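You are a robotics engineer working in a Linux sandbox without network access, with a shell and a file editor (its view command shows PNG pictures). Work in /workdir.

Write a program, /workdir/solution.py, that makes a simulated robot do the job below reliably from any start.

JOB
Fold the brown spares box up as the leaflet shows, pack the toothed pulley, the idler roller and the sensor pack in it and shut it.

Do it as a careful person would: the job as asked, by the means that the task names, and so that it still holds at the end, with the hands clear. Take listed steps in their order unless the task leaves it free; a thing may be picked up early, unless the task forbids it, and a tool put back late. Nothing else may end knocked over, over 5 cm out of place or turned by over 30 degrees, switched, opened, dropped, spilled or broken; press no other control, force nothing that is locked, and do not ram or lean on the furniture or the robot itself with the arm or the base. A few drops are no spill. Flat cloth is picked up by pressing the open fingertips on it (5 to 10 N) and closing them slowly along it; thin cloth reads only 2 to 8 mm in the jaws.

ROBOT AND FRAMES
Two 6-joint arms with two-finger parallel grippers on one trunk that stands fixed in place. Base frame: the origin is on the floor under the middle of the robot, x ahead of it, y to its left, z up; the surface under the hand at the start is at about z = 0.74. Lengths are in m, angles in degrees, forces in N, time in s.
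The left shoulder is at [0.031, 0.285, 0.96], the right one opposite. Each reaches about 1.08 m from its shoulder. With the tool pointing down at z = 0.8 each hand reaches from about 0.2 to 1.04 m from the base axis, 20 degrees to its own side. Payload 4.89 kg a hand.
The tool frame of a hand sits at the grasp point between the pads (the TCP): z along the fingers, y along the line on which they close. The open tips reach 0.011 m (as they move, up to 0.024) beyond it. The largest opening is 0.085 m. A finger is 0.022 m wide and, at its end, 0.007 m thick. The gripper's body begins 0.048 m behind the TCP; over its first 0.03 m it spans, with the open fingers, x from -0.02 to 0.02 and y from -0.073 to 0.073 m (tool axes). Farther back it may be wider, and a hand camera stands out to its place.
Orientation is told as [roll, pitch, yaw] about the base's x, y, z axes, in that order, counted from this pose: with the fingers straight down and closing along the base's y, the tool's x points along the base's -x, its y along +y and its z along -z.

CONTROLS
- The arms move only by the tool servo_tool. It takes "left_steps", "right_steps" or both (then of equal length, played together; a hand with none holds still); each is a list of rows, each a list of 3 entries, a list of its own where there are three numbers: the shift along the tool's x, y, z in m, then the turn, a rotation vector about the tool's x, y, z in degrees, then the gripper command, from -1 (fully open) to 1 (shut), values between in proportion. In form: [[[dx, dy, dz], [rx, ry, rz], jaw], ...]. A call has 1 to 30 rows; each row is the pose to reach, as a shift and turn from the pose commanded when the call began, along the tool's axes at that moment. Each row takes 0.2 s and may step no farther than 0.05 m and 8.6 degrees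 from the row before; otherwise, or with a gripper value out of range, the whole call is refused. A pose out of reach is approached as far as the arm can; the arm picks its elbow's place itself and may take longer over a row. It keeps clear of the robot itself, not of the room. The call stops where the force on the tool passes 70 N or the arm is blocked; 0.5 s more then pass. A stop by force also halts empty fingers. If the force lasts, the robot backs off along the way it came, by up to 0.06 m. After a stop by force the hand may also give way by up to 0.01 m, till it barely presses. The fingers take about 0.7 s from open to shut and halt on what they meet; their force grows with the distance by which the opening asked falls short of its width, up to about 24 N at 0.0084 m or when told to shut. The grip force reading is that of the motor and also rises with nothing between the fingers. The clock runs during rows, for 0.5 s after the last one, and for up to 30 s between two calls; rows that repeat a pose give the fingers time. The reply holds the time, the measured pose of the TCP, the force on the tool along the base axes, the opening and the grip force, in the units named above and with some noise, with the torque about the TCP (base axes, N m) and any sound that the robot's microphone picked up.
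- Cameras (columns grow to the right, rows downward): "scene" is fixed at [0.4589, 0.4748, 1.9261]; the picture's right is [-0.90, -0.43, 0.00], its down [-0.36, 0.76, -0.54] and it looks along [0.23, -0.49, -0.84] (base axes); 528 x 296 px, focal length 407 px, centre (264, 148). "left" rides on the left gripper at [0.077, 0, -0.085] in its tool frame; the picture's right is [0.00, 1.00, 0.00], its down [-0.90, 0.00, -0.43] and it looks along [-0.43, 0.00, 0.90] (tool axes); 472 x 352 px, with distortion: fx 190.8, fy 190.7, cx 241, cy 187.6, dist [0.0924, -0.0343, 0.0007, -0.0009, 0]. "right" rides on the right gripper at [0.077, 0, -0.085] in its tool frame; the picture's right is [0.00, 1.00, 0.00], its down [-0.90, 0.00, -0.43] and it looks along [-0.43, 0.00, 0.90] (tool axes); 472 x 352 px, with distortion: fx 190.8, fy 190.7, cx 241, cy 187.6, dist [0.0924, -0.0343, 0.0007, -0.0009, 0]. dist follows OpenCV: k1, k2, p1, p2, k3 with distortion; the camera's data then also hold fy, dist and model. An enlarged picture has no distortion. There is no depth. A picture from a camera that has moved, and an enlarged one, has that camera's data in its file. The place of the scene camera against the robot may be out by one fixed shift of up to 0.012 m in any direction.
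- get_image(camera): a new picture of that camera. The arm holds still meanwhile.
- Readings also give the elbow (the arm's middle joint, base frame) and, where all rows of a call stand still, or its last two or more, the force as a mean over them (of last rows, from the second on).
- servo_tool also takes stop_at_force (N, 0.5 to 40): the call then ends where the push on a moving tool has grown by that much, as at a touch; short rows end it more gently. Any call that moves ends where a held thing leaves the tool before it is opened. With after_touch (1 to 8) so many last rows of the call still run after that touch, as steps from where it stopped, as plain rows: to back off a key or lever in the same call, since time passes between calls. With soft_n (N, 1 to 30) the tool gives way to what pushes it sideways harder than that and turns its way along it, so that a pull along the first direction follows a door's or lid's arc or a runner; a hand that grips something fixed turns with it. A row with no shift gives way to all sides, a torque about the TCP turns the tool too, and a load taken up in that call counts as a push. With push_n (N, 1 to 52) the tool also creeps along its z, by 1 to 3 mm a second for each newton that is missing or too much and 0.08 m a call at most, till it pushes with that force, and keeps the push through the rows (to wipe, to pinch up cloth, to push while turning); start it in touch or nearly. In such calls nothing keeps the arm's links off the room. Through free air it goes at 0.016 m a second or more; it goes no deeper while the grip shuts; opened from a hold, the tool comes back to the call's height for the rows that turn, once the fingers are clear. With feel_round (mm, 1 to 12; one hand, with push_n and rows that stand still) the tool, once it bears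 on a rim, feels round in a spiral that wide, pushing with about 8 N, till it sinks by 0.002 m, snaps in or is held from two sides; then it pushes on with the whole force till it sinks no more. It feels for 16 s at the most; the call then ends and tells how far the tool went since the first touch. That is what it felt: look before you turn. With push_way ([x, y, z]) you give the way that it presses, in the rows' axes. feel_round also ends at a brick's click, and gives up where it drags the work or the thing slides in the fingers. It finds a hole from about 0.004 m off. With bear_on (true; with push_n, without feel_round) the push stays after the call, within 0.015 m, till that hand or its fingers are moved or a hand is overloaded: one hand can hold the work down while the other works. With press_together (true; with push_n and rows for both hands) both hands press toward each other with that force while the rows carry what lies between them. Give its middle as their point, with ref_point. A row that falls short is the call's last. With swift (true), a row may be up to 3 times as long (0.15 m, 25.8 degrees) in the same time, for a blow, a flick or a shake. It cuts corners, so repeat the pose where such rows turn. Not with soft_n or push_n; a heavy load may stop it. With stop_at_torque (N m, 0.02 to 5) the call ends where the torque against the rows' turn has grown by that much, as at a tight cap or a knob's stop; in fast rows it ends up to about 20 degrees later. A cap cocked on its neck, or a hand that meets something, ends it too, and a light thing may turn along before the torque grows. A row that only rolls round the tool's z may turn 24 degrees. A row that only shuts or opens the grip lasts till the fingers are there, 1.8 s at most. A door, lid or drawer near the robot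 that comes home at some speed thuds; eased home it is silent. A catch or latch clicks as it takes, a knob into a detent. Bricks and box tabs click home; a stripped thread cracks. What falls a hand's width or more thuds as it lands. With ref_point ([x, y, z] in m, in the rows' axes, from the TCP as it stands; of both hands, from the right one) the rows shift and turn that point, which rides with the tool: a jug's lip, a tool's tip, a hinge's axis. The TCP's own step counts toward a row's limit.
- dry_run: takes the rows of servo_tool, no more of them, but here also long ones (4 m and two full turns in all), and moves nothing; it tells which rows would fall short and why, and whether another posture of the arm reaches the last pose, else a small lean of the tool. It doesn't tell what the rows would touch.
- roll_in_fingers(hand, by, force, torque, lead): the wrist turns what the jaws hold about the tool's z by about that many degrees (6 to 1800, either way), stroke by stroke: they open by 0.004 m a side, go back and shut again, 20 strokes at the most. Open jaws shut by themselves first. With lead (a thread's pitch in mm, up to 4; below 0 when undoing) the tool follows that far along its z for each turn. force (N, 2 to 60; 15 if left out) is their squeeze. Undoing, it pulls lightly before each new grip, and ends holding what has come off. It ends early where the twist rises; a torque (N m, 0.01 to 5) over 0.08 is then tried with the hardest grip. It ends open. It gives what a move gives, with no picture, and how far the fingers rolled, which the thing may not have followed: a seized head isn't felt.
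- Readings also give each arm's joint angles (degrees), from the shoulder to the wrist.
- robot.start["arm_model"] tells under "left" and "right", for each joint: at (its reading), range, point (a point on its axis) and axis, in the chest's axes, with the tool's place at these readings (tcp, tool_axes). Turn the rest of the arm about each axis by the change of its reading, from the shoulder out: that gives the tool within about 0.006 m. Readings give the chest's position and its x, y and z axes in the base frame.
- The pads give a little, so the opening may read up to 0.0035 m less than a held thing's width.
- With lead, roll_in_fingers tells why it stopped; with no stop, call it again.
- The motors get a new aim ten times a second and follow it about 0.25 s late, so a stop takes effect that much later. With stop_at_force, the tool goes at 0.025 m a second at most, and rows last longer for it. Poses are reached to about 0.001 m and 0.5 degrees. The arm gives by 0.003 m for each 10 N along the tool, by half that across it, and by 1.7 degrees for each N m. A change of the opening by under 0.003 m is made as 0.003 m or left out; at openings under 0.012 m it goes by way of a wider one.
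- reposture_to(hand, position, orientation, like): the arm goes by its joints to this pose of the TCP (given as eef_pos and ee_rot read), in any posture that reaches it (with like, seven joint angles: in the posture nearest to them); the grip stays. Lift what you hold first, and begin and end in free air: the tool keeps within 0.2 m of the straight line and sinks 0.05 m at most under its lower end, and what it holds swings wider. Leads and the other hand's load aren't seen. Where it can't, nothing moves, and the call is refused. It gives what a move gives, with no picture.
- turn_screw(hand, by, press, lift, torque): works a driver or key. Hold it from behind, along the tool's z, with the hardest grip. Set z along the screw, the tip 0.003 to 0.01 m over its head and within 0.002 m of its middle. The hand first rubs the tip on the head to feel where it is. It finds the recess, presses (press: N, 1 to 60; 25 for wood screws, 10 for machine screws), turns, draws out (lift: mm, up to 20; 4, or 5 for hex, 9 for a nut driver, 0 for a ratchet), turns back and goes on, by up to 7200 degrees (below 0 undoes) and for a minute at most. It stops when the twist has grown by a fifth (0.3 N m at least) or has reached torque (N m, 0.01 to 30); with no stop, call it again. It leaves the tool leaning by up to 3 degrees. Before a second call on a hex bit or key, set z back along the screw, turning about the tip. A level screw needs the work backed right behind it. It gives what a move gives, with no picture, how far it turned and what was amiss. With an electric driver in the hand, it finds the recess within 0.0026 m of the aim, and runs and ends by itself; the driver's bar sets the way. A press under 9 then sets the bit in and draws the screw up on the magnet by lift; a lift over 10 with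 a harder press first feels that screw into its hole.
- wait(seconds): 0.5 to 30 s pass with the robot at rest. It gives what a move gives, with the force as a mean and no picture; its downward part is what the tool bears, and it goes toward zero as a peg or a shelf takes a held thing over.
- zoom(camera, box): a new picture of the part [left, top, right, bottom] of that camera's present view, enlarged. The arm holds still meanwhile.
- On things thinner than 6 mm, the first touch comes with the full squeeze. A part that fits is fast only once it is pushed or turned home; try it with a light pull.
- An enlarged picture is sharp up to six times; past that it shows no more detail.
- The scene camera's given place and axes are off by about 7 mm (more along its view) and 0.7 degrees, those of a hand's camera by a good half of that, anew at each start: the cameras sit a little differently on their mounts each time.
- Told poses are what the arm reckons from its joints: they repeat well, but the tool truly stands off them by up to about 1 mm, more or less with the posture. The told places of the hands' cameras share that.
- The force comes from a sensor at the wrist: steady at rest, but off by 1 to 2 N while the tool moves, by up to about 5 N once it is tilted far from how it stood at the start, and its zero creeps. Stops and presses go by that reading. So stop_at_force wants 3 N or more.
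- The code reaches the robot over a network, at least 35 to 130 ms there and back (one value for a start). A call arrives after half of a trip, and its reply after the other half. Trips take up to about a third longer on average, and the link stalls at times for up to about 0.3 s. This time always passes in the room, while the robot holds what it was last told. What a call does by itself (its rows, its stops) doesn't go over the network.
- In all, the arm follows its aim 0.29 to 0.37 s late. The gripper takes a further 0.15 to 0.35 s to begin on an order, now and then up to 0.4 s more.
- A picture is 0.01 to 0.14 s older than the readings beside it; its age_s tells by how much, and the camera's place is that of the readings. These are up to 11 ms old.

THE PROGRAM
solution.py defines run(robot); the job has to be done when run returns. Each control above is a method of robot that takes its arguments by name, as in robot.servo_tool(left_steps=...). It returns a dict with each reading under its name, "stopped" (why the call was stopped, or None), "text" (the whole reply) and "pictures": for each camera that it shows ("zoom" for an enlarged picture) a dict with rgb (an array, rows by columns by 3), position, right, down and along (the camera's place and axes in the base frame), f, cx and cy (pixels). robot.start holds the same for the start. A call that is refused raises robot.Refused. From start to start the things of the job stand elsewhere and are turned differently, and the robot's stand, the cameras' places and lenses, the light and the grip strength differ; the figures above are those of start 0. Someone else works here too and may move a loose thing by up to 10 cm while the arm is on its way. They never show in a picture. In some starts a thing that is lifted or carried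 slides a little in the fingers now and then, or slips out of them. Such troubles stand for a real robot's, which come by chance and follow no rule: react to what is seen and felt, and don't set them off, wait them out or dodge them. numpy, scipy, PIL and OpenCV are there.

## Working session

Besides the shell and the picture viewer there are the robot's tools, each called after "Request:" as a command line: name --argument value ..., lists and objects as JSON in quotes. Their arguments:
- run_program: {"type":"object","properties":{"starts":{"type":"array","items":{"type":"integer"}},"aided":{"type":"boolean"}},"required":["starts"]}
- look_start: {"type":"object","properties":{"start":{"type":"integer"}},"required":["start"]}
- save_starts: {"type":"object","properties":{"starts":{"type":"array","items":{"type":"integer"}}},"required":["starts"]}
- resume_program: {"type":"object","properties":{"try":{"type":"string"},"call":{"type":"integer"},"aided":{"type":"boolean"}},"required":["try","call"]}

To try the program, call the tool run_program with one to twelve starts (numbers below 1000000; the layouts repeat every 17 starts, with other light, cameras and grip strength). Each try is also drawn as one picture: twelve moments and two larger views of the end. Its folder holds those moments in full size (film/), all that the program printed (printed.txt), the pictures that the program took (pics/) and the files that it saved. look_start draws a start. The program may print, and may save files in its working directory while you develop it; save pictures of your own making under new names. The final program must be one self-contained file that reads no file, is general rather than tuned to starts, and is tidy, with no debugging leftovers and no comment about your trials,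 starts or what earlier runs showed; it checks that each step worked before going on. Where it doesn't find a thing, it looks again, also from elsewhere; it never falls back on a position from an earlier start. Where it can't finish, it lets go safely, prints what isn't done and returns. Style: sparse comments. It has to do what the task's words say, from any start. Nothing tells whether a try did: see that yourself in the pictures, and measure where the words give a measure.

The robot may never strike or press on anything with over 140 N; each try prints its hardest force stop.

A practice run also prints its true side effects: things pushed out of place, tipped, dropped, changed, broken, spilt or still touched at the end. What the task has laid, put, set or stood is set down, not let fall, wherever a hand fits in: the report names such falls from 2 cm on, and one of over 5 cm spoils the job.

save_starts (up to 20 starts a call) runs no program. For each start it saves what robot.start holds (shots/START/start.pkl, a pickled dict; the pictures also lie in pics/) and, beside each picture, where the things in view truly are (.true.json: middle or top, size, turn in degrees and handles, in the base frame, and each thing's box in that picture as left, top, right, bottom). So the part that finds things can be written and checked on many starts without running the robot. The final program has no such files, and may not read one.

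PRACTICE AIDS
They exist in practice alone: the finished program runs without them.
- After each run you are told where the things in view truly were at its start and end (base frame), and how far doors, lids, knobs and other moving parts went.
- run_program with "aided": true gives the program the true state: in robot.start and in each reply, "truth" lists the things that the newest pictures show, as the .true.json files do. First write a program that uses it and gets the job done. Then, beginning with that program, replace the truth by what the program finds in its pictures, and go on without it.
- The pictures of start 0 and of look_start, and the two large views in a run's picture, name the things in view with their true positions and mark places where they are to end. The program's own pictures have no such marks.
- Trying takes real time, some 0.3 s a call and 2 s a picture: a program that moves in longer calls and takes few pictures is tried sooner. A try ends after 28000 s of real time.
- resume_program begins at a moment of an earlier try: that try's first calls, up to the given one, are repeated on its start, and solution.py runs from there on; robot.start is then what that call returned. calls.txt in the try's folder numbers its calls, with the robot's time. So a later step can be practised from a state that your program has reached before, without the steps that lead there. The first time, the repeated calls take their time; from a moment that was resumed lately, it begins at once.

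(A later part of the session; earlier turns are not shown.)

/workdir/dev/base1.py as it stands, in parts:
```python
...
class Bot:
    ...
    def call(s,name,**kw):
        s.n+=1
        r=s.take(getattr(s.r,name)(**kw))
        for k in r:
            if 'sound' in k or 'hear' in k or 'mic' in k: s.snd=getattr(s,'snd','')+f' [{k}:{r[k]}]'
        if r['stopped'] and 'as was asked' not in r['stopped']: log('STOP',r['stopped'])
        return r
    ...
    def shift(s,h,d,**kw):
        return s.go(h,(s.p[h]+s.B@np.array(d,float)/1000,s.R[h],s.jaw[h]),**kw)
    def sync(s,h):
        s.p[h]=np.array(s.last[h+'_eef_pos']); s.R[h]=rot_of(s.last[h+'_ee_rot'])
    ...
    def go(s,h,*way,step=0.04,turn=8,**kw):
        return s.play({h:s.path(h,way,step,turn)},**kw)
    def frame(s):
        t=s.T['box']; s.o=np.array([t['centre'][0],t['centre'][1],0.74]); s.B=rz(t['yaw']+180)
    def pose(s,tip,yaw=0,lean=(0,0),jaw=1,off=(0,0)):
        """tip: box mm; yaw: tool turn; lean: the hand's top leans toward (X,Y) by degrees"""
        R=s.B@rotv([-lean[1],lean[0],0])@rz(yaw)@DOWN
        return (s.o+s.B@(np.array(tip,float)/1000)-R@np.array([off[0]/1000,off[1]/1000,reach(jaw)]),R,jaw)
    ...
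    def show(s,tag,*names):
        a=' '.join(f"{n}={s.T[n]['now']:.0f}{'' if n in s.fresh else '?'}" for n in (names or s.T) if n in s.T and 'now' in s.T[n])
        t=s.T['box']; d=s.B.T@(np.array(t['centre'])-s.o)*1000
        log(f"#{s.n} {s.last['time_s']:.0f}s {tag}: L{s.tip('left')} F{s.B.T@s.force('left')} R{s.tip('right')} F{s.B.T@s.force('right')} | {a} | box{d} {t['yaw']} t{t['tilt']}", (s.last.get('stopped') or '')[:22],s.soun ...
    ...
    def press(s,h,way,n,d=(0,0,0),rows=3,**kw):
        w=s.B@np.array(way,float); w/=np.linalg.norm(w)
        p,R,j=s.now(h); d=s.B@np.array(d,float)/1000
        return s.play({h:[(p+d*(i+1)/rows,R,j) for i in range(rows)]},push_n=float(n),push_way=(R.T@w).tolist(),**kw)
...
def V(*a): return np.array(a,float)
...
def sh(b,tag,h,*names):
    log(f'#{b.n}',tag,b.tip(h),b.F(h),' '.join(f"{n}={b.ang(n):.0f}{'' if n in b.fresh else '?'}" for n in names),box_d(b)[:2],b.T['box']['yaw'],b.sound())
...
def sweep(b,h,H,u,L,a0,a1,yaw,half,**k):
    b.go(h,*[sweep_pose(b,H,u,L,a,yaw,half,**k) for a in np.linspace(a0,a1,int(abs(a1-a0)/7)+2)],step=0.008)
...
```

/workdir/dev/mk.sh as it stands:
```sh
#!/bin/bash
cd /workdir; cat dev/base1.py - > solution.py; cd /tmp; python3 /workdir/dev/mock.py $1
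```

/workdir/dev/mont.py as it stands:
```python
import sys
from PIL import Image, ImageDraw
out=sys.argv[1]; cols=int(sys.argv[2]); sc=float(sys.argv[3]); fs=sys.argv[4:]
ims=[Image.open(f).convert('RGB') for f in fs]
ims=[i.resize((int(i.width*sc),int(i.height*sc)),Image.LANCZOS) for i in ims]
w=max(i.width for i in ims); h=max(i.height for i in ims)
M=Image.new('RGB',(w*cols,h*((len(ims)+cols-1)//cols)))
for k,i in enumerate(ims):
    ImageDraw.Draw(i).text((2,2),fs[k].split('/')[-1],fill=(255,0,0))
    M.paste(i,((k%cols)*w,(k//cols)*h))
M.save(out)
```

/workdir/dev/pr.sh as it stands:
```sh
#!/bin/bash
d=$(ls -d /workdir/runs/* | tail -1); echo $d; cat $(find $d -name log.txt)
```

```bash
cd /workdir && dev/mk.sh <<'E'
def J(o): return 1-2*o/85
def run(robot):
    b=Bot(robot); b.call('get_image',camera='left'); b.frame(); P=b.pose; h='left'
    N=('FW','WT','IW','LS','RS','LF','RF')
    H=V(0,86.5,0);u=V(0,1,0);L=112.5
    Q=lambda r,z:b.pose(H+u*r+Z*z,0,u[:2]*2.5,-1,(0,42.5))
    b.go(h,Q(L+6,90),Q(L+6,8)); b.call('get_image',camera='left'); b.call('wait',seconds=0.5); b.sync(h)
    b.go(h,Q(L+5,-1),step=0.002); sh(b,'table',h,*N)
    b.go(h,Q(L-2,-1),step=0.002); sh(b,'edge',h,*N)
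    n=8
    b.press(h,-u,n,rows=4); sh(b,'push',h,*N)
    a0=0
    for a in (3,10,20,35,50):
        t0,t1=np.radians([a0,a]); t=(t0+t1)/2
        d=L*(u*(np.cos(t1)-np.cos(t0))+Z*(np.sin(t1)-np.sin(t0)))
        b.press(h,-u*np.cos(t)-Z*np.sin(t),n if a<30 else 5,d,rows=4); sh(b,f'a{a}',h,*N); a0=a
    b.call('get_image',camera='left')
    b.shift(h,u*20-Z*3,step=0.004); b.shift(h,u*25,step=0.01); b.sync(h); sh(b,'rel',h,*N)
    b.shift(h,Z*50)
    o=46
    K=lambda y,z,o=o:P((0,y,z),0,(0,0),J(o),(0,-o/2-7))
    b.go(h,K(205,120),K(205,30)); b.call('get_image',camera='left')
    for lo,hi in ((20,55),(55,90)):
        b.go(h,*[K(86.5+1.4+L*np.cos(t),L*np.sin(t)-14) for t in np.radians(np.linspace(lo,hi,6))],step=0.01); sh(b,f'up{hi}',h,*N)
    b.call('get_image',camera='left')
    for lo,hi in ((0,30),(30,60),(60,90)):
        b.go(h,*[K(86.5+1.4*np.cos(t)-42*np.sin(t),54.4+1.4*np.sin(t)+42*np.cos(t)) for t in np.radians(np.linspace(lo,hi,4))],step=0.006); sh(b,f'roll{hi}',h,*N)
        b.call('get_image',camera='left')
    for z in (45,35,25):
        b.go(h,K(44.5,z),step=0.004); sh(b,f'down{z}',h,*N)
    b.call('get_image',camera='left')
    for o in (36,26,18,10,0):
        b.go(h,P((0,90-max(o,12)/2,24),0,(0,0),J(o))); b.call('wait',seconds=0.5); sh(b,f"shut{o} {b.last['left_opening']}",h,*N)
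    b.call('get_image',camera='left')
    b.go(h,P((0,82,24),0,(0,0),J(30))); b.call('wait',seconds=0.5); sh(b,'open',h,*N)
    b.go(h,P((0,82,140),0,(0,0),J(30))); b.call('get_image',camera='left'); b.call('wait',seconds=0.5);  b.show('end')
E
```

```text
mock ok 28 calls 39 s
```

Request:
resume_program --try "016_start3" --call 97 --aided true

```text
start 3: the program ran to its end; ended at 290 s after 47 calls; force stops 0; side effects: spares box is still touched; picture: runs/017_start3/film.png
truly, at the start (base frame, m): brown spares box middle [0.65, -0.151, 0.741], turned -169.0 degrees; toothed pulley middle [0.625, 0.118, 0.75], turned -167.0 degrees; brown spares box inside top [0.65, -0.153, 0.743], turned -169.0 degrees; idler roller middle [0.855, 0.053, 0.75], turned 4.0 degrees; sensor pack middle [0.659, 0.209, 0.75], turned -80.0 degrees; brown spares box back wall middle [0.671, -0.262, 0.741], turned to -0.0 degrees (shut 90.0, open 0.0); brown spares box right back ear middle [0.555, -0.284, 0.741], turned to 0.0 degrees (shut 90.0, open 0.0); brown spares box left back ear middle [0.787, -0.24, 0.741], turned to 0.0 degrees (shut 90.0, open 0.0); brown spares box right side middle [0.534, -0.173, 0.741], turned to 0.0 degrees (shut 90.0, open 0.0); brown spares box left side middle [0.766, -0.129, 0.741], turned to 0.0 degrees (shut 90.0, open 0.0); brown spares box lid middle [0.691, -0.368, 0.741], turned to 0.0 degrees (shut 90.0, open 0.0); brown spares box right lid wing middle [0.586, -0.392, 0.741], turned to 0.0 degrees (shut 90.0, open 0.0); brown spares box front wall middle [0.629, -0.04, 0.741], turned to -0.0 degrees (shut 90.0, open 0.0); brown spares box left lid wing middle [0.797, -0.352, 0.741], turned to 0.0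 degrees (shut 90.0, open 0.0); leaflet middle [0.955, -0.231, 0.873], turned -95.0 degrees; brown spares box wall top middle [0.623, -0.01, 0.741], turned to -0.0 degrees (shut 90.0, open 0.0)
truly, at the end (base frame, m): brown spares box middle [0.645, -0.15, 0.741], turned -169.0 degrees; toothed pulley middle [0.625, 0.118, 0.75], turned -167.0 degrees; brown spares box inside top [0.645, -0.152, 0.743], turned -169.0 degrees; idler roller middle [0.855, 0.053, 0.75], turned 4.0 degrees; sensor pack middle [0.659, 0.209, 0.75], turned -80.0 degrees; brown spares box back wall middle [0.667, -0.261, 0.741], turned to 0.1 degrees (shut 90.0, open 0.0); brown spares box right back ear middle [0.59, -0.255, 0.776], turned to 71.9 degrees (shut 90.0, open 0.0); brown spares box left back ear middle [0.738, -0.224, 0.777], turned to 74.8 degrees (shut 90.0, open 0.0); brown spares box right side middle [0.546, -0.17, 0.766], turned to 69.7 degrees (shut 90.0, open 0.0); brown spares box left side middle [0.745, -0.13, 0.766], turned to 65.6 degrees (shut 90.0, open 0.0); brown spares box right front ear middle [0.554, -0.075, 0.776], turned to 73.8 degrees (shut 90.0, open 0.0); brown spares box left front ear middle [0.702, -0.045, 0.777], turned to 73.1 degrees (shut 90.0, open 0.0); brown spares box front wall middle [0.623, -0.039, 0.742], turned to 0.8 degrees (shut 90.0, open 0.0); brown spares box wall top middle [0.617, -0.009, 0.742], turned to -0.8 degrees (shut 90.0, open 0.0); brown spares box inner wall middle [0.611, 0.019, 0.742], turned to -0.8 degrees (shut 90.0, open 0.0); brown spares box lid middle [0.688, -0.367, 0.742], turned to -0.1 degrees (shut 90.0, open 0.0)
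truly, parts that move: brown spares box back wall turns from 90 (shut) to 0 (open) degrees: -0 at the start, -0 to 0.1 on the way, 0.1 at the end; brown spares box right back ear turns from 90 (shut) to 0 (open) degrees: 0 at the start, 0 to 139.4 on the way, 71.9 at the end; brown spares box left back ear turns from 90 (shut) to 0 (open) degrees: 0 at the start, 0 to 139 on the way, 74.8 at the end; brown spares box right side turns from 90 (shut) to 0 (open) degrees: 0 at the start, 0 to 133.8 on the way, 69.7 at the end; brown spares box left side turns from 90 (shut) to 0 (open) degrees: 0 at the start, 0 to 133.2 on the way, 65.6 at the end; brown spares box lid turns from 90 (shut) to 0 (open) degrees: 0 at the start, -0.1 to 0 on the way, -0.1 at the end; brown spares box right lid wing turns from 90 (shut) to 0 (open) degrees: 0 at the start, 0 to 0.1 on the way, 0.1 at the end; brown spares box front wall turns from 90 (shut) to 0 (open) degrees: -0 at the start, -0 to 10.4 on the way, 0.8 at the end
```

```bash
cd /workdir && dev/pr.sh; ls $(ls -d runs/* | tail -1)/pics | grep png
```

```text
/workdir/runs/017_start3
#5 table [  0.1 161.5   1.9] [0.6 1.  2.2] FW=0 WT=-0 IW=-0 LS=66 RS=70 LF=73 RF=74 [0. 0.] -169.0 
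#6 edge [  0.3 154.3   2. ] [0.4 1.2 1.4] FW=0 WT=-0 IW=-0 LS=66 RS=70 LF=73 RF=74 [0. 0.] -169.0 
#7 push [  0.5 153.8   1.9] [0.3 6.8 2.6] FW=-0 WT=0 IW=-0 LS=66 RS=70 LF=73 RF=74 [0. 0.] -169.0 
#8 a3 [  0.6 153.3   5.3] [-0.   7.6 -0.5] FW=1 WT=1 IW=1 LS=66 RS=70 LF=73 RF=74 [-0.2 -1. ] -169.0 
#9 a10 [  0.2 151.2  19.9] [0.2 6.3 0.1] FW=5 WT=5 IW=4 LS=66 RS=70 LF=73 RF=74 [-0.2 -1. ] -169.0 
#10 a20 [  0.4 145.1  38.2] [1.  5.7 0.2] FW=10 WT=10 IW=9 LS=66 RS=70 LF=73 RF=74 [-0.2 -1. ] -169.0 
#11 a35 [ -0.4 130.2  65.2] [ 0.4 -0.5 -0.8] FW=1 WT=-1 IW=-1 LS=66 RS=70 LF=73 RF=74 [-0.2 -1. ] -169.0 
#12 a50 [ -0.2 105.7  82.5] [-0.1 -0.1 -0.4] FW=1 WT=-1 IW=-1 LS=66 RS=70 LF=73 RF=74 [-0.2 -1. ] -169.0 
#15 rel [ -0.2 150.   79.8] [-0.1 -0.5 -0.3] FW=1 WT=-1 IW=-1 LS=66 RS=70 LF=73 RF=74 [-0.2 -1. ] -169.0 
#19 up55 [  0.2 183.   77.8] [ 0.4  0.3 -0.4] FW=1 WT=-1 IW=-1 LS=66 RS=70 LF=73 RF=74 [-0.2 -1. ] -169.0 
#20 up90 [  0.2 118.6  99. ] [ 0.1 -0.1 -0.6] FW=1 WT=-1 IW=-1 LS=66 RS=70 LF=73 RF=74 [-0.2 -1. ] -169.0 
#22 roll30 [-0.2 97.2 92. ] [ 0.2 -0.  -0.2] FW=1 WT=-1 IW=-1 LS=66 RS=70 LF=73 RF=74 [-0.2 -1. ] -169.0 
#24 roll60 [ 0.  81.8 76.6] [ 0.1  0.1 -0.1] FW=1 WT=-1 IW=-1 LS=66 RS=70 LF=73 RF=74 [-0.2 -1. ] -169.0 
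#26 roll90 [ 0.6 75.1 56.2] [ 0.1 -0.  -0.3] FW=1 WT=-1 IW=-1 LS=66 RS=70 LF=73 RF=74 [-0.2 -1. ] -169.0 
#28 down45 [ 0.1 74.5 45.3] [ 0.  -0.4  0. ] FW=1 WT=-1 IW=-1 LS=66 RS=70 LF=73 RF=74 [-0.2 -1. ] -169.0 
#29 down35 [ 0.2 74.9 35.8] [ 0.2 -0.7  0.2] FW=1 WT=-1 IW=-1 LS=66 RS=70 LF=73 RF=74 [-0.2 -1. ] -169.0 
#30 down25 [ 0.5 75.2 24.9] [-0.1 -0.3 -0.2] FW=1 WT=-1 IW=-1 LS=66 RS=70 LF=73 RF=74 [-0.2 -1. ] -169.0 
#33 shut36 0.0364 [ 0.5 72.7 24. ] [ 0.1 -0.1  0.3] FW=1 WT=-1 IW=-1 LS=66 RS=70 LF=73 RF=74 [-0.2 -1. ] -169.0 
#35 shut26 0.0262 [ 0.1 77.4 24.1] [-0.1 -0.6  0. ] FW=1 WT=-1 IW=-1 LS=66 RS=70 LF=73 RF=74 [-0.2 -1. ] -169.0 
#37 shut18 0.0185 [-0.2 80.8 24.1] [ 0.1 -0.5 -0.1] FW=1 WT=-1 IW=-1 LS=66 RS=70 LF=73 RF=74 [-0.2 -1. ] -169.0 
#39 shut10 0.0105 [ 0.1 83.8 24. ] [ 0.2 -1.  -0.3] FW=1 WT=-1 IW=-1 LS=66 RS=70 LF=73 RF=74 [-0.2 -1. ] -169.0 
#41 shut0 0.0 [-0.  84.  24.2] [ 0.2 -1.2 -0.5] FW=1 WT=-1 IW=-1 LS=66 RS=70 LF=73 RF=74 [-0.2 -1. ] -169.0 
#44 open [ 0.6 82.6 24.2] [ 0.1  0.2 -0.2] FW=1 WT=-1 IW=-1 LS=66 RS=70 LF=73 RF=74 [-0.2 -1. ] -169.0 
#47 290s end: L[  0.3  82.6 139.2] F[ 0.1 -0.5 -0.6] R[  0.5 -30.8   2.9] F[-1.1 -0.9 19.1] | BW=0 RB=72 LB=75 RS=70 LS=66 RF=74 LF=73 FW=1 LID=-0 WT=-1 IW=-1 | box[-0.2 -1.   1. ] -169.0 t0  
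124_left.png
126_left.png
137_left.png
142_left.png
146_left.png
148_left.png
150_left.png
152_left.png
157_left.png
168_left.png
173_left.png
```

```bash
cd /workdir && dev/mk.sh <<'E'
def J(o): return 1-2*o/85
def run(robot):
    b=Bot(robot); b.call('get_image',camera='left'); b.frame(); P=b.pose; h='left'
    N=('FW','WT','IW','LS','RS','LF','RF')
    H=V(0,86.5,0);u=V(0,1,0);L=112.5
    Q=lambda r,z:b.pose(H+u*r+Z*z,0,u[:2]*2.5,-1,(0,42.5))
    b.go(h,Q(L+6,90),Q(L+6,8)); b.call('get_image',camera='left'); b.call('wait',seconds=0.5); b.sync(h)
    b.go(h,Q(L+5,-1),step=0.002); sh(b,'table',h,*N)
    b.go(h,Q(L-2,-1),step=0.002); sh(b,'edge',h,*N)
    n=10
    b.press(h,-u,n,rows=4); sh(b,'push',h,*N)
    a0=0
    for a in (3,9,15):
        t0,t1=np.radians([a0,a]); t=(t0+t1)/2
        d=L*(u*(np.cos(t1)-np.cos(t0))+Z*(np.sin(t1)-np.sin(t0)))
        b.press(h,-u*np.cos(t)-Z*np.sin(t),n,d,rows=4); sh(b,f'a{a}',h,*N); a0=a
    for dy,dz in ((-5,3),(-5,3),(-7,4),(-10,5),(-10,5),(-10,5),(-10,3),(-10,0),(-10,0),(-10,-3)):
        b.shift(h,(0,dy,dz),step=0.003); sh(b,'flat',h,*N)
    b.call('get_image',camera='left')
    b.shift(h,u*30,step=0.006); sh(b,'rel',h,*N)
    b.shift(h,u*30,step=0.01); sh(b,'rel',h,*N)
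    b.call('get_image',camera='left')
E
```

```text
mock ok 19 calls 26 s
```

Request:
resume_program --try "016_start3" --call 97 --aided true

```text
start 3: the program ran to its end; ended at 261 s after 24 calls; force stops 0; side effects: spares box is still touched; picture: runs/018_start3/film.png
truly, at the start (base frame, m): brown spares box middle [0.65, -0.151, 0.741], turned -169.0 degrees; toothed pulley middle [0.625, 0.118, 0.75], turned -167.0 degrees; brown spares box inside top [0.65, -0.153, 0.743], turned -169.0 degrees; idler roller middle [0.855, 0.053, 0.75], turned 4.0 degrees; sensor pack middle [0.659, 0.209, 0.75], turned -80.0 degrees; brown spares box back wall middle [0.671, -0.262, 0.741], turned to -0.0 degrees (shut 90.0, open 0.0); brown spares box right back ear middle [0.555, -0.284, 0.741], turned to 0.0 degrees (shut 90.0, open 0.0); brown spares box left back ear middle [0.787, -0.24, 0.741], turned to 0.0 degrees (shut 90.0, open 0.0); brown spares box right side middle [0.534, -0.173, 0.741], turned to 0.0 degrees (shut 90.0, open 0.0); brown spares box left side middle [0.766, -0.129, 0.741], turned to 0.0 degrees (shut 90.0, open 0.0); brown spares box lid middle [0.691, -0.368, 0.741], turned to 0.0 degrees (shut 90.0, open 0.0); brown spares box right lid wing middle [0.586, -0.392, 0.741], turned to 0.0 degrees (shut 90.0, open 0.0); brown spares box front wall middle [0.629, -0.04, 0.741], turned to -0.0 degrees (shut 90.0, open 0.0); brown spares box left lid wing middle [0.797, -0.352, 0.741], turned to 0.0 degrees (shut 90.0, open 0.0); leaflet middle [0.955, -0.231, 0.873], turned -95.0 degrees; brown spares box wall top middle [0.623, -0.01, 0.741], turned to -0.0 degrees (shut 90.0, open 0.0)
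truly, at the end (base frame, m): brown spares box middle [0.645, -0.151, 0.741], turned -169.0 degrees; toothed pulley middle [0.625, 0.118, 0.75], turned -167.0 degrees; brown spares box inside top [0.645, -0.153, 0.743], turned -169.0 degrees; idler roller middle [0.855, 0.053, 0.75], turned 4.0 degrees; sensor pack middle [0.659, 0.209, 0.75], turned -80.0 degrees; brown spares box inner wall middle [0.614, 0.007, 0.764], turned to 50.0 degrees (shut 90.0, open 0.0); brown spares box front wall middle [0.623, -0.04, 0.741], turned to -0.0 degrees (shut 90.0, open 0.0); brown spares box wall top middle [0.617, -0.011, 0.742], turned to 5.7 degrees (shut 90.0, open 0.0); brown spares box back wall middle [0.667, -0.262, 0.741], turned to 0.1 degrees (shut 90.0, open 0.0); brown spares box left front ear middle [0.703, -0.046, 0.777], turned to 73.2 degrees (shut 90.0, open 0.0); brown spares box right front ear middle [0.554, -0.076, 0.776], turned to 73.8 degrees (shut 90.0, open 0.0); brown spares box right back ear middle [0.59, -0.256, 0.776], turned to 72.0 degrees (shut 90.0, open 0.0); brown spares box left back ear middle [0.738, -0.225, 0.777], turned to 74.8 degrees (shut 90.0, open 0.0); brown spares box right side middle [0.546, -0.171, 0.766], turned to 69.7 degrees (shut 90.0, open 0.0); brown spares box left side middle [0.746, -0.131, 0.766], turned to 65.6 degrees (shut 90.0, open 0.0); brown spares box lid middle [0.688, -0.368, 0.742], turned to -0.1 degrees (shut 90.0, open 0.0)
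truly, parts that move: brown spares box back wall turns from 90 (shut) to 0 (open) degrees: -0 at the start, -0 to 0.1 on the way, 0.1 at the end; brown spares box right back ear turns from 90 (shut) to 0 (open) degrees: 0 at the start, 0 to 72 on the way, 72 at the end; brown spares box left back ear turns from 90 (shut) to 0 (open) degrees: 0 at the start, 0 to 74.8 on the way, 74.8 at the end; brown spares box right side turns from 90 (shut) to 0 (open) degrees: 0 at the start, 0 to 69.7 on the way, 69.7 at the end; brown spares box left side turns from 90 (shut) to 0 (open) degrees: 0 at the start, 0 to 65.6 on the way, 65.6 at the end; brown spares box lid turns from 90 (shut) to 0 (open) degrees: 0 at the start, -0.1 to 0 on the way, -0.1 at the end; brown spares box right lid wing turns from 90 (shut) to 0 (open) degrees: 0 at the start, 0 to 0 on the way, 0 at the end; brown spares box front wall turns from 90 (shut) to 0 (open) degrees: -0 at the start, -0.1 to 10.5 on the way, -0 at the end
```

```bash
cd /workdir && dev/pr.sh; ls $(ls -d runs/* | tail -1)/pics | grep png
```

```text
/workdir/runs/018_start3
#5 table [  0.6 161.6   2. ] [-0.8  2.1  4. ] FW=0 WT=-0 IW=-0 LS=66 RS=70 LF=73 RF=74 [0. 0.] -169.0 
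#6 edge [  0.7 155.5   2.1] [0.4 2.5 3.4] FW=0 WT=-0 IW=-0 LS=66 RS=70 LF=73 RF=74 [0. 0.] -169.0 
#7 push [  0.9 153.9   2.1] [0.1 9.6 2.4] FW=0 WT=-0 IW=-0 LS=66 RS=70 LF=73 RF=74 [-0.2 -1. ] -169.0 
#8 a3 [  0.8 152.9   5.6] [ 0.3  6.1 -0.9] FW=1 WT=1 IW=0 LS=66 RS=70 LF=73 RF=74 [-0.2 -1. ] -169.0 
#9 a9 [  0.7 151.1  18.1] [1.3 8.2 0.5] FW=4 WT=5 IW=5 LS=66 RS=70 LF=73 RF=74 [-0.2 -1. ] -169.0 
#10 a15 [  0.8 147.6  30. ] [-1.   7.9  0.8] FW=6 WT=9 IW=8 LS=66 RS=70 LF=73 RF=74 [-0.2 -1. ] -169.0 
#11 flat [  0.9 144.2  33.1] [ 0.2 12.   3.1] FW=3 WT=14 IW=14 LS=66 RS=70 LF=73 RF=74 [-0.4 -2. ] -169.0 
#12 flat [  0.9 139.   37.3] [-2.5 11.1  4.7] FW=-0 WT=20 IW=21 LS=66 RS=70 LF=73 RF=74 [-0.4 -2. ] -169.0 
#13 flat [  1.2 132.5  43.2] [-2.3 12.8 10. ] FW=-0 WT=20 IW=31 LS=66 RS=70 LF=73 RF=74 [-0.4 -2. ] -169.0 
#14 flat [  1.2 121.5  50. ] [-0.7  9.  11.5] FW=-0 WT=17 IW=49 LS=66 RS=70 LF=73 RF=74 [-0.4 -2. ] -169.0 
#15 flat [  1.3 109.7  52.8] [-0.3  4.1  7.3] FW=-0 WT=16 IW=65 LS=66 RS=70 LF=73 RF=74 [-0.4 -2. ] -169.0 
#16 flat [ 1.2 99.2 55.6] [0.9 2.5 1.7] FW=1 WT=18 IW=74 LS=66 RS=70 LF=73 RF=74 [-0.4 -2. ] -169.0 
#17 flat [ 0.6 89.1 58.3] [1.3 2.1 0.9] FW=5 WT=18 IW=82 LS=66 RS=70 LF=73 RF=74 [-0.4 -2. ] -169.0 
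#18 flat [ 0.9 78.7 58.1] [0.9 1.9 0.3] FW=8 WT=18 IW=91 LS=66 RS=70 LF=73 RF=74 [-0.4 -2. ] -169.0 
#19 flat [ 0.5 69.3 57.6] [0.  2.8 0.1] FW=10 WT=17 IW=99 LS=66 RS=70 LF=73 RF=74 [-0.4 -2. ] -169.0 
#20 flat [ 0.1 58.8 55.2] [-0.5  2.6 -0.6] FW=-0 WT=6 IW=50 LS=66 RS=70 LF=73 RF=74 [-0.4 -2. ] -169.0 
#22 rel [ 1.4 87.9 54.5] [-0.2 -0.6 -0.2] FW=-0 WT=6 IW=50 LS=66 RS=70 LF=73 RF=74 [-0.4 -2. ] -169.0 
#23 rel [  1.  118.1  54.9] [ 0.4 -0.6 -0.4] FW=-0 WT=6 IW=50 LS=66 RS=70 LF=73 RF=74 [-0.4 -2. ] -169.0 
125_left.png
127_left.png
147_left.png
150_left.png
```

```bash
cd /workdir && dev/mk.sh <<'E'
def J(o): return 1-2*o/85
def run(robot):
    b=Bot(robot); b.call('get_image',camera='left'); b.frame(); P=b.pose; h='left'
    N=('FW','WT','IW','LS','RS','LF','RF')
    H=V(0,86.5,0);u=V(0,1,0);L=112.5
    Q=lambda r,z:b.pose(H+u*r+Z*z,0,u[:2]*2.5,-1,(0,42.5))
    b.go(h,Q(L+6,90),Q(L+6,8)); b.call('get_image',camera='left'); b.call('wait',seconds=0.5); b.sync(h)
    b.go(h,Q(L+5,-1),step=0.002); sh(b,'table',h,*N)
    b.go(h,Q(L-2,-1),step=0.002); sh(b,'edge',h,*N)
    n=10
    b.press(h,-u,n,rows=4); sh(b,'push',h,*N)
    a0=0
    for a in (3,15):
        t0,t1=np.radians([a0,a]); t=(t0+t1)/2
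        d=L*(u*(np.cos(t1)-np.cos(t0))+Z*(np.sin(t1)-np.sin(t0)))
        b.press(h,-u*np.cos(t)-Z*np.sin(t),n,d,rows=4 if a<5 else 8); sh(b,f'a{a}',h,*N); a0=a
    b.go(h,*[Q(57+51*np.cos(t),51*np.sin(t)) for t in np.radians([42,52,62,72,82])],step=0.004); sh(b,'curl',h,*N)
    b.shift(h,u*35,step=0.008); sh(b,'rel',h,*N)
    b.shift(h,Z*40); b.frame()
    K=lambda y,z,ln,o=0:P((0,y,z),0,(0,ln),J(o),(0,-o/2-7))
    b.go(h,K(200,70,25),K(200,8,25)); b.call('get_image',camera='left')
    b.go(h,K(153,7,25),step=0.006); sh(b,'under',h,*N)
    b.go(h,K(148,8,25),step=0.003); sh(b,'under',h,*N)
    for lo,hi in ((7,20),(20,40),(40,60),(60,88)):
        b.go(h,*[K(86.5+r*np.cos(np.radians(a))+1.4*np.sin(np.radians(a)),1.4+r*np.sin(np.radians(a)),np.interp(a,[30,90],[25,10])) for a in np.linspace(lo,hi,5) for r in [np.interp(a,[7,40,88],[61,56,50])]],step=0.005); sh(b,f'up{hi}',h,*N)
    b.call('get_image',camera='left'); b.call('get_image',camera='right')
    r=18
    for lo,hi in ((0,30),(30,60),(60,90)):
        b.go(h,*[K(86.5+1.4*np.cos(t)-r*np.sin(t),54.4+1.4*np.sin(t)+r*np.cos(t),0) for t in np.radians(np.linspace(lo,hi,4))],step=0.003); sh(b,f'roll{hi}',h,*N)
    b.call('get_image',camera='left'); b.call('get_image',camera='right'); b.call('wait',seconds=0.5)
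E
```

```text
mock ok 19 calls 37 s
```

Request:
resume_program --try "016_start3" --call 97 --aided true

```text
start 3: the program ran to its end; ended at 272 s after 28 calls; force stops 0; side effects: spares box is still touched; spares box inner is still touched; picture: runs/019_start3/film.png
truly, at the start (base frame, m): brown spares box middle [0.65, -0.151, 0.741], turned -169.0 degrees; toothed pulley middle [0.625, 0.118, 0.75], turned -167.0 degrees; brown spares box inside top [0.65, -0.153, 0.743], turned -169.0 degrees; idler roller middle [0.855, 0.053, 0.75], turned 4.0 degrees; sensor pack middle [0.659, 0.209, 0.75], turned -80.0 degrees; brown spares box back wall middle [0.671, -0.262, 0.741], turned to -0.0 degrees (shut 90.0, open 0.0); brown spares box right back ear middle [0.555, -0.284, 0.741], turned to 0.0 degrees (shut 90.0, open 0.0); brown spares box left back ear middle [0.787, -0.24, 0.741], turned to 0.0 degrees (shut 90.0, open 0.0); brown spares box right side middle [0.534, -0.173, 0.741], turned to 0.0 degrees (shut 90.0, open 0.0); brown spares box left side middle [0.766, -0.129, 0.741], turned to 0.0 degrees (shut 90.0, open 0.0); brown spares box lid middle [0.691, -0.368, 0.741], turned to 0.0 degrees (shut 90.0, open 0.0); brown spares box right lid wing middle [0.586, -0.392, 0.741], turned to 0.0 degrees (shut 90.0, open 0.0); brown spares box front wall middle [0.629, -0.04, 0.741], turned to -0.0 degrees (shut 90.0, open 0.0); brown spares box left lid wing middle [0.797, -0.352, 0.741], turned to 0.0 degrees (shut 90.0, open 0.0); leaflet middle [0.955, -0.231, 0.873], turned -95.0 degrees; brown spares box wall top middle [0.623, -0.01, 0.741], turned to -0.0 degrees (shut 90.0, open 0.0)
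truly, at the end (base frame, m): brown spares box middle [0.645, -0.151, 0.741], turned -169.0 degrees; toothed pulley middle [0.625, 0.118, 0.75], turned -167.0 degrees; brown spares box inside top [0.645, -0.153, 0.743], turned -169.0 degrees; idler roller middle [0.855, 0.053, 0.75], turned 4.0 degrees; sensor pack middle [0.659, 0.209, 0.75], turned -80.0 degrees; brown spares box wall top middle [0.631, -0.079, 0.796], turned to 22.3 degrees (shut 90.0, open 0.0); brown spares box inner wall middle [0.636, -0.106, 0.804], turned to 44.1 degrees (shut 90.0, open 0.0); brown spares box front wall middle [0.629, -0.072, 0.768], turned to 101.6 degrees (shut 90.0, open 0.0); brown spares box back wall middle [0.667, -0.262, 0.741], turned to 0.1 degrees (shut 90.0, open 0.0); brown spares box left back ear middle [0.736, -0.226, 0.777], turned to 74.8 degrees (shut 90.0, open 0.0); brown spares box right back ear middle [0.589, -0.257, 0.777], turned to 72.0 degrees (shut 90.0, open 0.0); brown spares box left front ear middle [0.711, -0.073, 0.774], turned to 130.4 degrees (shut 90.0, open 0.0); brown spares box right front ear middle [0.553, -0.105, 0.774], turned to 131.3 degrees (shut 90.0, open 0.0); brown spares box left side middle [0.744, -0.131, 0.766], turned to 68.4 degrees (shut 90.0, open 0.0); brown spares box right side middle [0.545, -0.171, 0.766], turned to 67.8 degrees (shut 90.0, open 0.0); brown spares box lid middle [0.689, -0.368, 0.742], turned to -0.1 degrees (shut 90.0, open 0.0)
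truly, parts that move: brown spares box back wall turns from 90 (shut) to 0 (open) degrees: -0 at the start, -0 to 0.1 on the way, 0.1 at the end; brown spares box right back ear turns from 90 (shut) to 0 (open) degrees: 0 at the start, 0 to 72 on the way, 72 at the end; brown spares box left back ear turns from 90 (shut) to 0 (open) degrees: 0 at the start, 0 to 74.8 on the way, 74.8 at the end; brown spares box right side turns from 90 (shut) to 0 (open) degrees: 0 at the start, 0 to 70.4 on the way, 67.8 at the end; brown spares box left side turns from 90 (shut) to 0 (open) degrees: 0 at the start, 0 to 68.4 on the way, 68.4 at the end; brown spares box lid turns from 90 (shut) to 0 (open) degrees: 0 at the start, -0.1 to 0 on the way, -0.1 at the end; brown spares box right lid wing turns from 90 (shut) to 0 (open) degrees: 0 at the start, 0 to 0 on the way, 0 at the end; brown spares box front wall turns from 90 (shut) to 0 (open) degrees: -0 at the start, -0.1 to 101.6 on the way, 101.6 at the end
```

```bash
cd /workdir && dev/pr.sh; d=$(ls -d runs/* | tail -1); python3 dev/mont.py /tmp/m.png 3 1 $(ls $d/pics/1[3-9]*.png | tail -5)
```

```text
/workdir/runs/019_start3
#5 table [  0.4 161.6   2. ] [-1.2  1.7  4. ] FW=0 WT=-0 IW=-0 LS=66 RS=70 LF=73 RF=74 [0. 0.] -169.0 
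#6 edge [  0.9 155.4   2.1] [-0.7  2.6  3.2] FW=0 WT=-0 IW=-0 LS=66 RS=70 LF=73 RF=74 [0. 0.] -169.0 
#7 push [  1.  153.9   2.1] [ 0.3 10.   2.6] FW=0 WT=-0 IW=-0 LS=66 RS=70 LF=73 RF=74 [-0.2 -1. ] -169.0 
#8 a3 [  0.7 152.9   5.9] [ 0.7  6.3 -0.4] FW=1 WT=1 IW=0 LS=66 RS=70 LF=73 RF=74 [-0.2 -1. ] -169.0 
#9 a15 [  0.7 147.8  29.6] [1.4 7.4 0.3] FW=7 WT=8 IW=8 LS=66 RS=70 LF=73 RF=74 [-0.2 -1. ] -169.0 
#10 curl [  0.7 107.4  54.3] [1.  3.2 4.1] FW=-0 WT=22 IW=62 LS=66 RS=70 LF=73 RF=74 [-0.4 -2. ] -169.0 
#11 rel [ -0.4 140.8  52.1] [-0.3 -0.5 -0.9] FW=0 WT=8 IW=29 LS=66 RS=70 LF=73 RF=74 [-0.4 -2. ] -169.0 
#15 under [  0.7 158.8   7.6] [-0.5  8.4  6. ] FW=-0 WT=16 IW=61 LS=66 RS=70 LF=73 RF=74 [0. 0.] -169.0 
#16 under [  0.6 155.3   7. ] [-0.6 11.8  3.5] FW=-0 WT=20 IW=67 LS=66 RS=70 LF=73 RF=74 [0. 0.] -169.0 
#17 up20 [  0.5 149.2  19.3] [-0.4 10.   0.9] FW=12 WT=22 IW=70 LS=66 RS=70 LF=73 RF=74 [0. 0.] -169.0 
#18 up40 [  0.9 138.   36.6] [-1.1 11.6  4.6] FW=31 WT=23 IW=66 LS=66 RS=70 LF=73 RF=74 [0. 0.] -169.0 
#19 up60 [  0.9 121.6  51.9] [-0.2 11.9 12.3] FW=52 WT=22 IW=60 LS=66 RS=70 LF=73 RF=74 [0. 0.] -169.0 
SHORT left [ -1.1   1.3 -11.6] 
#20 up88 [ 0.8 94.7 61.8] [-2.   5.5 21.5] FW=80 WT=22 IW=54 LS=66 RS=70 LF=93 RF=89 [0. 0.] -169.0 
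#23 roll30 [ 0.5 85.4 64.4] [3.3 1.8 8.3] FW=90 WT=14 IW=43 LS=66 RS=70 LF=101 RF=98 [0. 0.] -169.0 
#24 roll60 [ 0.7 77.4 62.6] [ 0.9  1.  17.5] FW=97 WT=15 IW=43 LS=68 RS=70 LF=114 RF=115 [0. 0.] -169.0 
#25 roll90 [ 0.5 72.2 60.6] [-0.6 -1.  30.3] FW=101 WT=22 IW=44 LS=68 RS=68 LF=130 RF=131 [0. 0.] -169.0 
```

View /tmp/m.png

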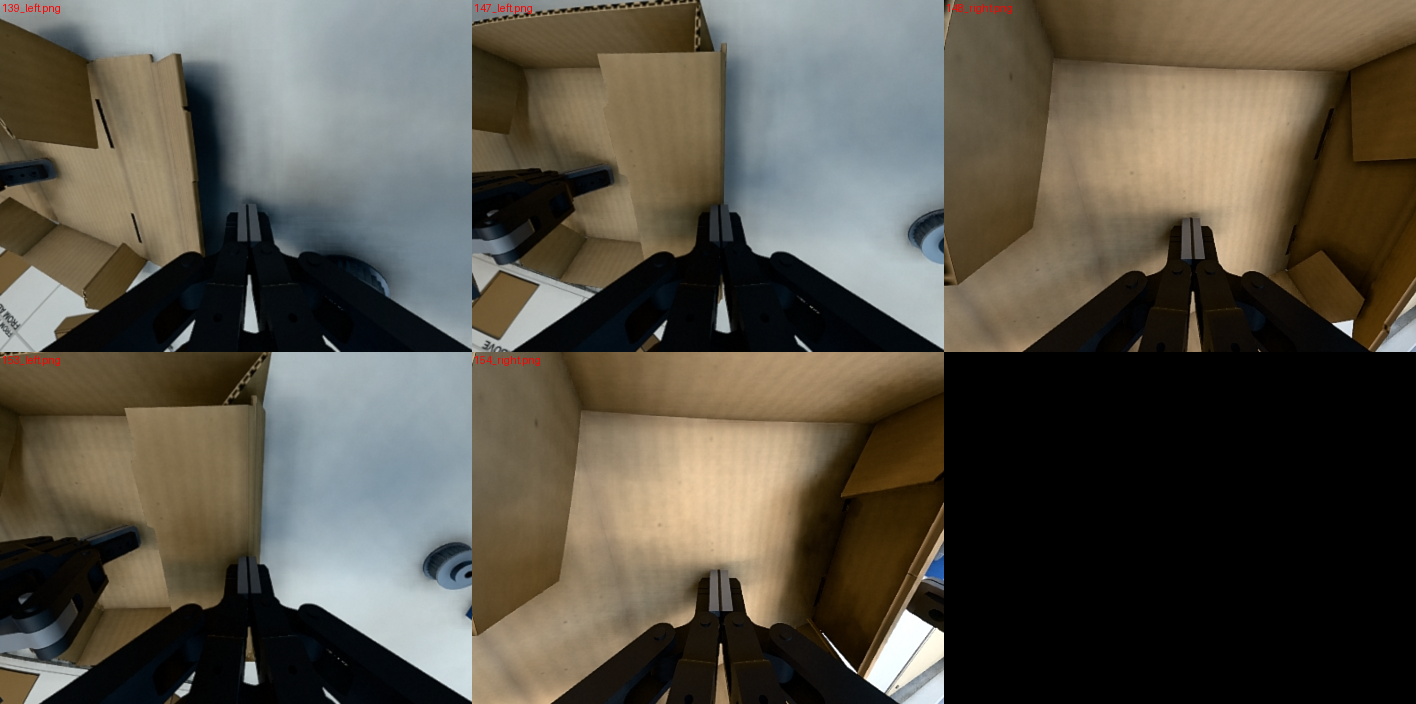

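```bash
cd /workdir && cat runs/015_start3/log.txt | cut -c1-200 | tail -32; sed -n 20,32p runs/016_start3/calls.txt | cut -c1-150
```

```text
top60 [-131.3  -19.8   35.7] [-2.6  0.1  0.2] 58.7 0.0 Ft 2.2 
   -15 [-141.2  -20.4   27.3] [-0.8 -0.   0.3] 44.9 0.0 Ft 0.4 
   -30 [-149.3  -19.6   16.6] [ 0.3 -0.3  0.4] 38.2 0.0 Ft -0.5 
   rel [-150.9  -19.5   12.1] [ 0.3 -0.3  0.2] 38.2 0.0 Ft -0.3 
top90 [-104.9  -19.8   43.3] [-4.1  0.   1.2] 89.1 0.0 Ft 4.1 
   -15 [-117.8  -19.8   40.7] [-0.8 -0.4 -0.1] 74.9 0.0 Ft 0.8 
   -30 [-130.4  -20.3   36.2] [-0.8  0.5  1.2] 60.0 0.0 Ft 0.1 
   rel [-151.   -19.9   12.6] [-0.2  0.1  0.3] 44.6 0.0 Ft -0.1 
top105 [-93.8 -19.7  42.2] [-3.3  1.2  2.1] 104.0 0.0 Ft 3.7 
   -15 [-104.8  -19.9   42.8] [-1.3  0.4  0.4] 89.7 0.0 Ft 1.3 
   -30 [-118.1  -19.8   41.1] [-0.4 -0.3  0.6] 74.9 0.0 Ft 0.2 
   rel [-151.4  -19.8   12. ] [-0.1 -0.5  0.3] 52.5 0.0 Ft -0.1 
top120 [-83.5 -19.5  38.3] [-3.6  0.3  1.4] 119.4 0.0 Ft 3.8 
   -15 [-93.4 -19.9  41.9] [-1.1 -0.6  1. ] 105.1 0.0 Ft 1.4 
   -30 [-104.2  -20.1   42.9] [-1.  -0.4  1.4] 90.5 0.0 Ft 1.0 
   rel [-149.7  -19.4   16.4] [ 0.6 -0.2  0.5] 61.1 0.0 Ft -0.7 
top135 [-75.3 -19.8  32.4] [-4.5 -0.1  1.1] 133.6 -0.1 Ft 4.0 
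   -15 [-83.2 -19.9  37.9] [-1.4 -1.2  1.3] 120.2 -0.1 Ft 1.9 
   -30 [-93.5 -19.7  42.1] [-0.9 -0.4  1.6] 105.0 -0.1 Ft 1.3 
   rel [-141.4  -19.6   27.6] [0.1 0.1 0.2] 69.8 -0.1 Ft -0.2 
top150 [-69.7 -19.5  26.8] [-9.9 -0.7 10.1] 143.6 -17.7 Ft 14.0 
   -15 [-74.4 -20.   32.3] [-1.8 -0.2  0.9] 134.3 -7.5 Ft 1.9 
   -30 [-83.5 -20.1  38.1] [-0.9 -0.6  0.1] 119.7 -7.5 Ft 0.8 
   rel [-130.5  -20.2   35.7] [ 0.6 -0.4  0.4] 78.0 -7.5 Ft -0.7 
top165 [-65.3 -19.6  19.5] [-12.1  -0.5  16.8] 154.9 -53.9 Ft 20.3 
   -15 [-67.3 -19.8  23.8] [-3.3  0.4  1.8] 148.9 -45.8 Ft 3.2 
   -30 [-74.3 -20.   32.2] [-0.9 -0.3  1.7] 134.4 -33.3 Ft 1.8 
   rel [-117.8  -20.    40.7] [ 0.4 -0.2  0.1] 86.1 -33.3 Ft -0.4 
w [-117.8  -20.    40.7] [ 0.4 -0.3 -0.1] 86.1 -33.2 Ft -0.4 
w [-117.8  -20.    40.7] [ 0.4 -0.2  0.1] 86.0 -33.2 Ft -0.4 
20 38.3 s servo_tool
21 38.4 s get_image
22 43.0 s servo_tool
23 73.7 s wait
24 77.1 s servo_tool
25 78.3 s servo_tool
26 80.1 s servo_tool
27 81.5 s servo_tool
28 82.7 s servo_tool
29 84.6 s servo_tool
30 86.0 s servo_tool
31 88.4 s servo_tool
32 89.9 s servo_tool
```

```bash
cd /workdir && dev/mk.sh <<'E'
def run(robot):
    b=Bot(robot); b.call('get_image',camera='right'); b.frame(); P=b.pose; h='right'
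    H,u=(-91.5,-15),(-1,0); name='RS'
    for w in (8,22,30,60,60):
        while w>0: b.call('wait',seconds=min(w,30)); w-=30
        sh(b,f"t={b.last['time_s']:.0f}",h,name)
        sweep(b,h,H,u,53,135,55,0,11); sh(b,'rel',h,name)
        sweep(b,h,H,u,53,55,135,0,11); sh(b,'top',h,name)
    sweep(b,h,H,u,53,135,55,0,11); sh(b,'rel',h,name)
    b.shift(h,(0,0,50)); b.go(h,P((-55,-15,85)),P((-55,-15,40)))
    for x in (-85,-90,-95,-100,-105):
        b.go(h,P((x,-15,38)),step=0.006); sh(b,'out',h,name)
    b.go(h,P((-55,-15,40)),step=0.01); sh(b,'rel',h,name)
    b.go(h,P((-55,-15,85)),P((-145,-15,85)),P((-145,-15,35)))
    for a in (80,90,100):
        sweep(b,h,H,u,53,55,a,0,11); sh(b,'in',h,name)
        sweep(b,h,H,u,53,a,55,0,11); sh(b,'rel',h,name)
E
```

```text
mock ok 27 calls 63 s
```

Request:
resume_program --try "016_start3" --call 22 --aided true

```text
start 3: the program ran to its end; ended at 291 s after 34 calls; force stops 0; side effects: spares box is still touched; picture: runs/020_start3/film.png
truly, at the start (base frame, m): brown spares box middle [0.65, -0.151, 0.741], turned -169.0 degrees; toothed pulley middle [0.625, 0.118, 0.75], turned -167.0 degrees; brown spares box inside top [0.65, -0.153, 0.743], turned -169.0 degrees; idler roller middle [0.855, 0.053, 0.75], turned 4.0 degrees; sensor pack middle [0.659, 0.209, 0.75], turned -80.0 degrees; brown spares box back wall middle [0.671, -0.262, 0.741], turned to -0.0 degrees (shut 90.0, open 0.0); brown spares box right back ear middle [0.555, -0.284, 0.741], turned to 0.0 degrees (shut 90.0, open 0.0); brown spares box left back ear middle [0.787, -0.24, 0.741], turned to 0.0 degrees (shut 90.0, open 0.0); brown spares box right side middle [0.534, -0.173, 0.741], turned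 to 0.0 degrees (shut 90.0, open 0.0); brown spares box left side middle [0.766, -0.129, 0.741], turned to 0.0 degrees (shut 90.0, open 0.0); brown spares box lid middle [0.691, -0.368, 0.741], turned to 0.0 degrees (shut 90.0, open 0.0); brown spares box right lid wing middle [0.586, -0.392, 0.741], turned to 0.0 degrees (shut 90.0, open 0.0); brown spares box front wall middle [0.629, -0.04, 0.741], turned to -0.0 degrees (shut 90.0, open 0.0); brown spares box left lid wing middle [0.797, -0.352, 0.741], turned to 0.0 degrees (shut 90.0, open 0.0); leaflet middle [0.955, -0.231, 0.873], turned -95.0 degrees; brown spares box wall top middle [0.623, -0.01, 0.741], turned to -0.0 degrees (shut 90.0, open 0.0)
truly, at the end (base frame, m): brown spares box middle [0.652, -0.152, 0.741], turned -168.0 degrees; toothed pulley middle [0.625, 0.118, 0.75], turned -167.0 degrees; brown spares box inside top [0.652, -0.153, 0.743], turned -168.0 degrees; idler roller middle [0.855, 0.053, 0.75], turned 4.0 degrees; sensor pack middle [0.659, 0.209, 0.75], turned -80.0 degrees; brown spares box right side middle [0.558, -0.171, 0.768], turned to 80.9 degrees (shut 90.0, open 0.0); brown spares box front wall middle [0.628, -0.041, 0.742], turned to 0.1 degrees (shut 90.0, open 0.0); brown spares box wall top middle [0.622, -0.012, 0.742], turned to -0.0 degrees (shut 90.0, open 0.0); brown spares box left front ear middle [0.744, -0.017, 0.742], turned to 0.1 degrees (shut 90.0, open 0.0); brown spares box left side middle [0.767, -0.127, 0.742], turned to 0.2 degrees (shut 90.0, open 0.0); brown spares box right back ear middle [0.581, -0.282, 0.768], turned to -1.3 degrees (shut 90.0, open 0.0); brown spares box inner wall middle [0.616, 0.017, 0.742], turned to -0.0 degrees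 (shut 90.0, open 0.0); brown spares box right front ear middle [0.534, -0.062, 0.768], turned to -1.3 degrees (shut 90.0, open 0.0); brown spares box back wall middle [0.675, -0.262, 0.741], turned to 0.0 degrees (shut 90.0, open 0.0); brown spares box left back ear middle [0.791, -0.237, 0.742], turned to 0.1 degrees (shut 90.0, open 0.0); brown spares box right lid wing middle [0.593, -0.394, 0.742], turned to -0.0 degrees (shut 90.0, open 0.0)
truly, parts that move: brown spares box back wall turns from 90 (shut) to 0 (open) degrees: -0 at the start, -0 to -0 on the way, 0 at the end; brown spares box right back ear turns from 90 (shut) to 0 (open) degrees: 0 at the start, -3 to 0 on the way, -1.3 at the end; brown spares box left back ear turns from 90 (shut) to 0 (open) degrees: 0 at the start, 0 to 0.1 on the way, 0.1 at the end; brown spares box right side turns from 90 (shut) to 0 (open) degrees: 0 at the start, 0 to 135.9 on the way, 80.9 at the end; brown spares box left side turns from 90 (shut) to 0 (open) degrees: 0 at the start, 0 to 0.2 on the way, 0.2 at the end; brown spares box lid turns from 90 (shut) to 0 (open) degrees: 0 at the start, 0 to 0 on the way, -0 at the end; brown spares box right lid wing turns from 90 (shut) to 0 (open) degrees: 0 at the start, 0 to 0 on the way, -0 at the end; brown spares box front wall turns from 90 (shut) to 0 (open) degrees: -0 at the start, -0 to 0.1 on the way, 0.1 at the end
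```

```bash
cd /workdir && dev/pr.sh
```

```text
/workdir/runs/020_start3
#2 t=52 [-74.7 -15.   32.7] [-2.2  1.1  2.8] RS=134 [0. 0.] -169.0 
#3 rel [-133.3  -15.7   32.8] [0.6 0.4 0.9] RS=79 [-1.   0.2] -169.0 
#4 top [-73.8 -15.5  31.7] [-5.4  0.9  2.5] RS=135 [-1.   0.2] -169.0 
#5 t=81 [-73.6 -15.7  31.7] [-3.7 -0.   2.5] RS=136 [-1.   0.2] -169.0 
#6 rel [-133.1  -15.2   32.5] [ 0.  -0.5  0.2] RS=81 [-1.   0.2] -168.0 
#7 top [-73.6 -15.4  31.5] [-5.2  0.3  3.3] RS=135 [-1.   0.2] -168.0 
#8 t=119 [-73.4 -15.4  31.5] [-4.8  0.   2.9] RS=136 [0. 0.] -168.0 
#9 rel [-133.1  -15.7   32.9] [ 0.8 -0.3  0.8] RS=81 [0. 0.] -168.0 
#10 top [-73.8 -15.2  31.4] [-5.4  1.2  2.7] RS=136 [-1.   0.2] -168.0 
#12 t=187 [-73.2 -15.6  31.6] [-4.5 -0.1  2.6] RS=136 [-0.2 -1. ] -168.0 
#13 rel [-133.   -15.7   33. ] [ 0.  -0.4  0.1] RS=81 [-0.2 -1. ] -168.0 
#14 top [-73.5 -15.2  31.3] [-4.9  0.6  2.1] RS=136 [-0.2 -1. ] -168.0 
#16 t=255 [-72.9 -15.6  31.4] [-3.9 -0.1  1.8] RS=136 [-0.2 -1. ] -168.0 
#17 rel [-132.9  -15.    33.2] [-0.   0.5 -0.3] RS=81 [-0.2 -1. ] -168.0 
#18 top [-73.8 -15.1  31.5] [-4.3  1.3  2.1] RS=135 [-0.2 -1. ] -168.0 
#19 rel [-132.7  -15.5   32.9] [0.7 0.2 0.3] RS=81 [-0.2 -1. ] -168.0 
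#22 out [-83.8 -15.3  37.3] [-0.1  0.3 -0.4] RS=81 [-0.2 -1. ] -168.0 
#23 out [-88.9 -15.4  37.1] [ 0.9 -0.2 -0.1] RS=75 [-0.2 -1. ] -168.0 
#24 out [-94.  -15.2  37.4] [0.4 0.2 0.3] RS=68 [-0.2 -1. ] -168.0 
#25 out [-99.4 -15.3  36.6] [1.2 0.3 0.6] RS=60 [-0.2 -1. ] -168.0 
#26 out [-103.1  -15.4   36.8] [1.2 0.2 0.5] RS=56 [-0.2 -1. ] -168.0 
#27 rel [-54.6 -15.8  39.2] [-0.6  0.7  0.1] RS=65 [-0.2 -1. ] -168.0 
#29 in [-112.5  -15.5   41.4] [-0.7  0.   0. ] RS=81 [-0.2 -1. ] -168.0 
#30 rel [-133.   -15.    33.6] [ 0.4  0.3 -0.6] RS=81 [-0.2 -1. ] -168.0 
#31 in [-103.1  -15.2   42.5] [-0.9  0.3  0.9] RS=92 [-0.2 -1. ] -168.0 
#32 rel [-133.1  -15.8   32.5] [0.  0.  0.2] RS=81 [-0.2 -1. ] -168.0 
#33 in [-96.3 -15.5  41.7] [-1.7  1.1  0.4] RS=101 [-0.2 -1. ] -168.0 
#34 rel [-132.7  -15.1   32.9] [ 0.6  0.5 -0.5] RS=81 [-0.2 -1. ] -168.0 
```

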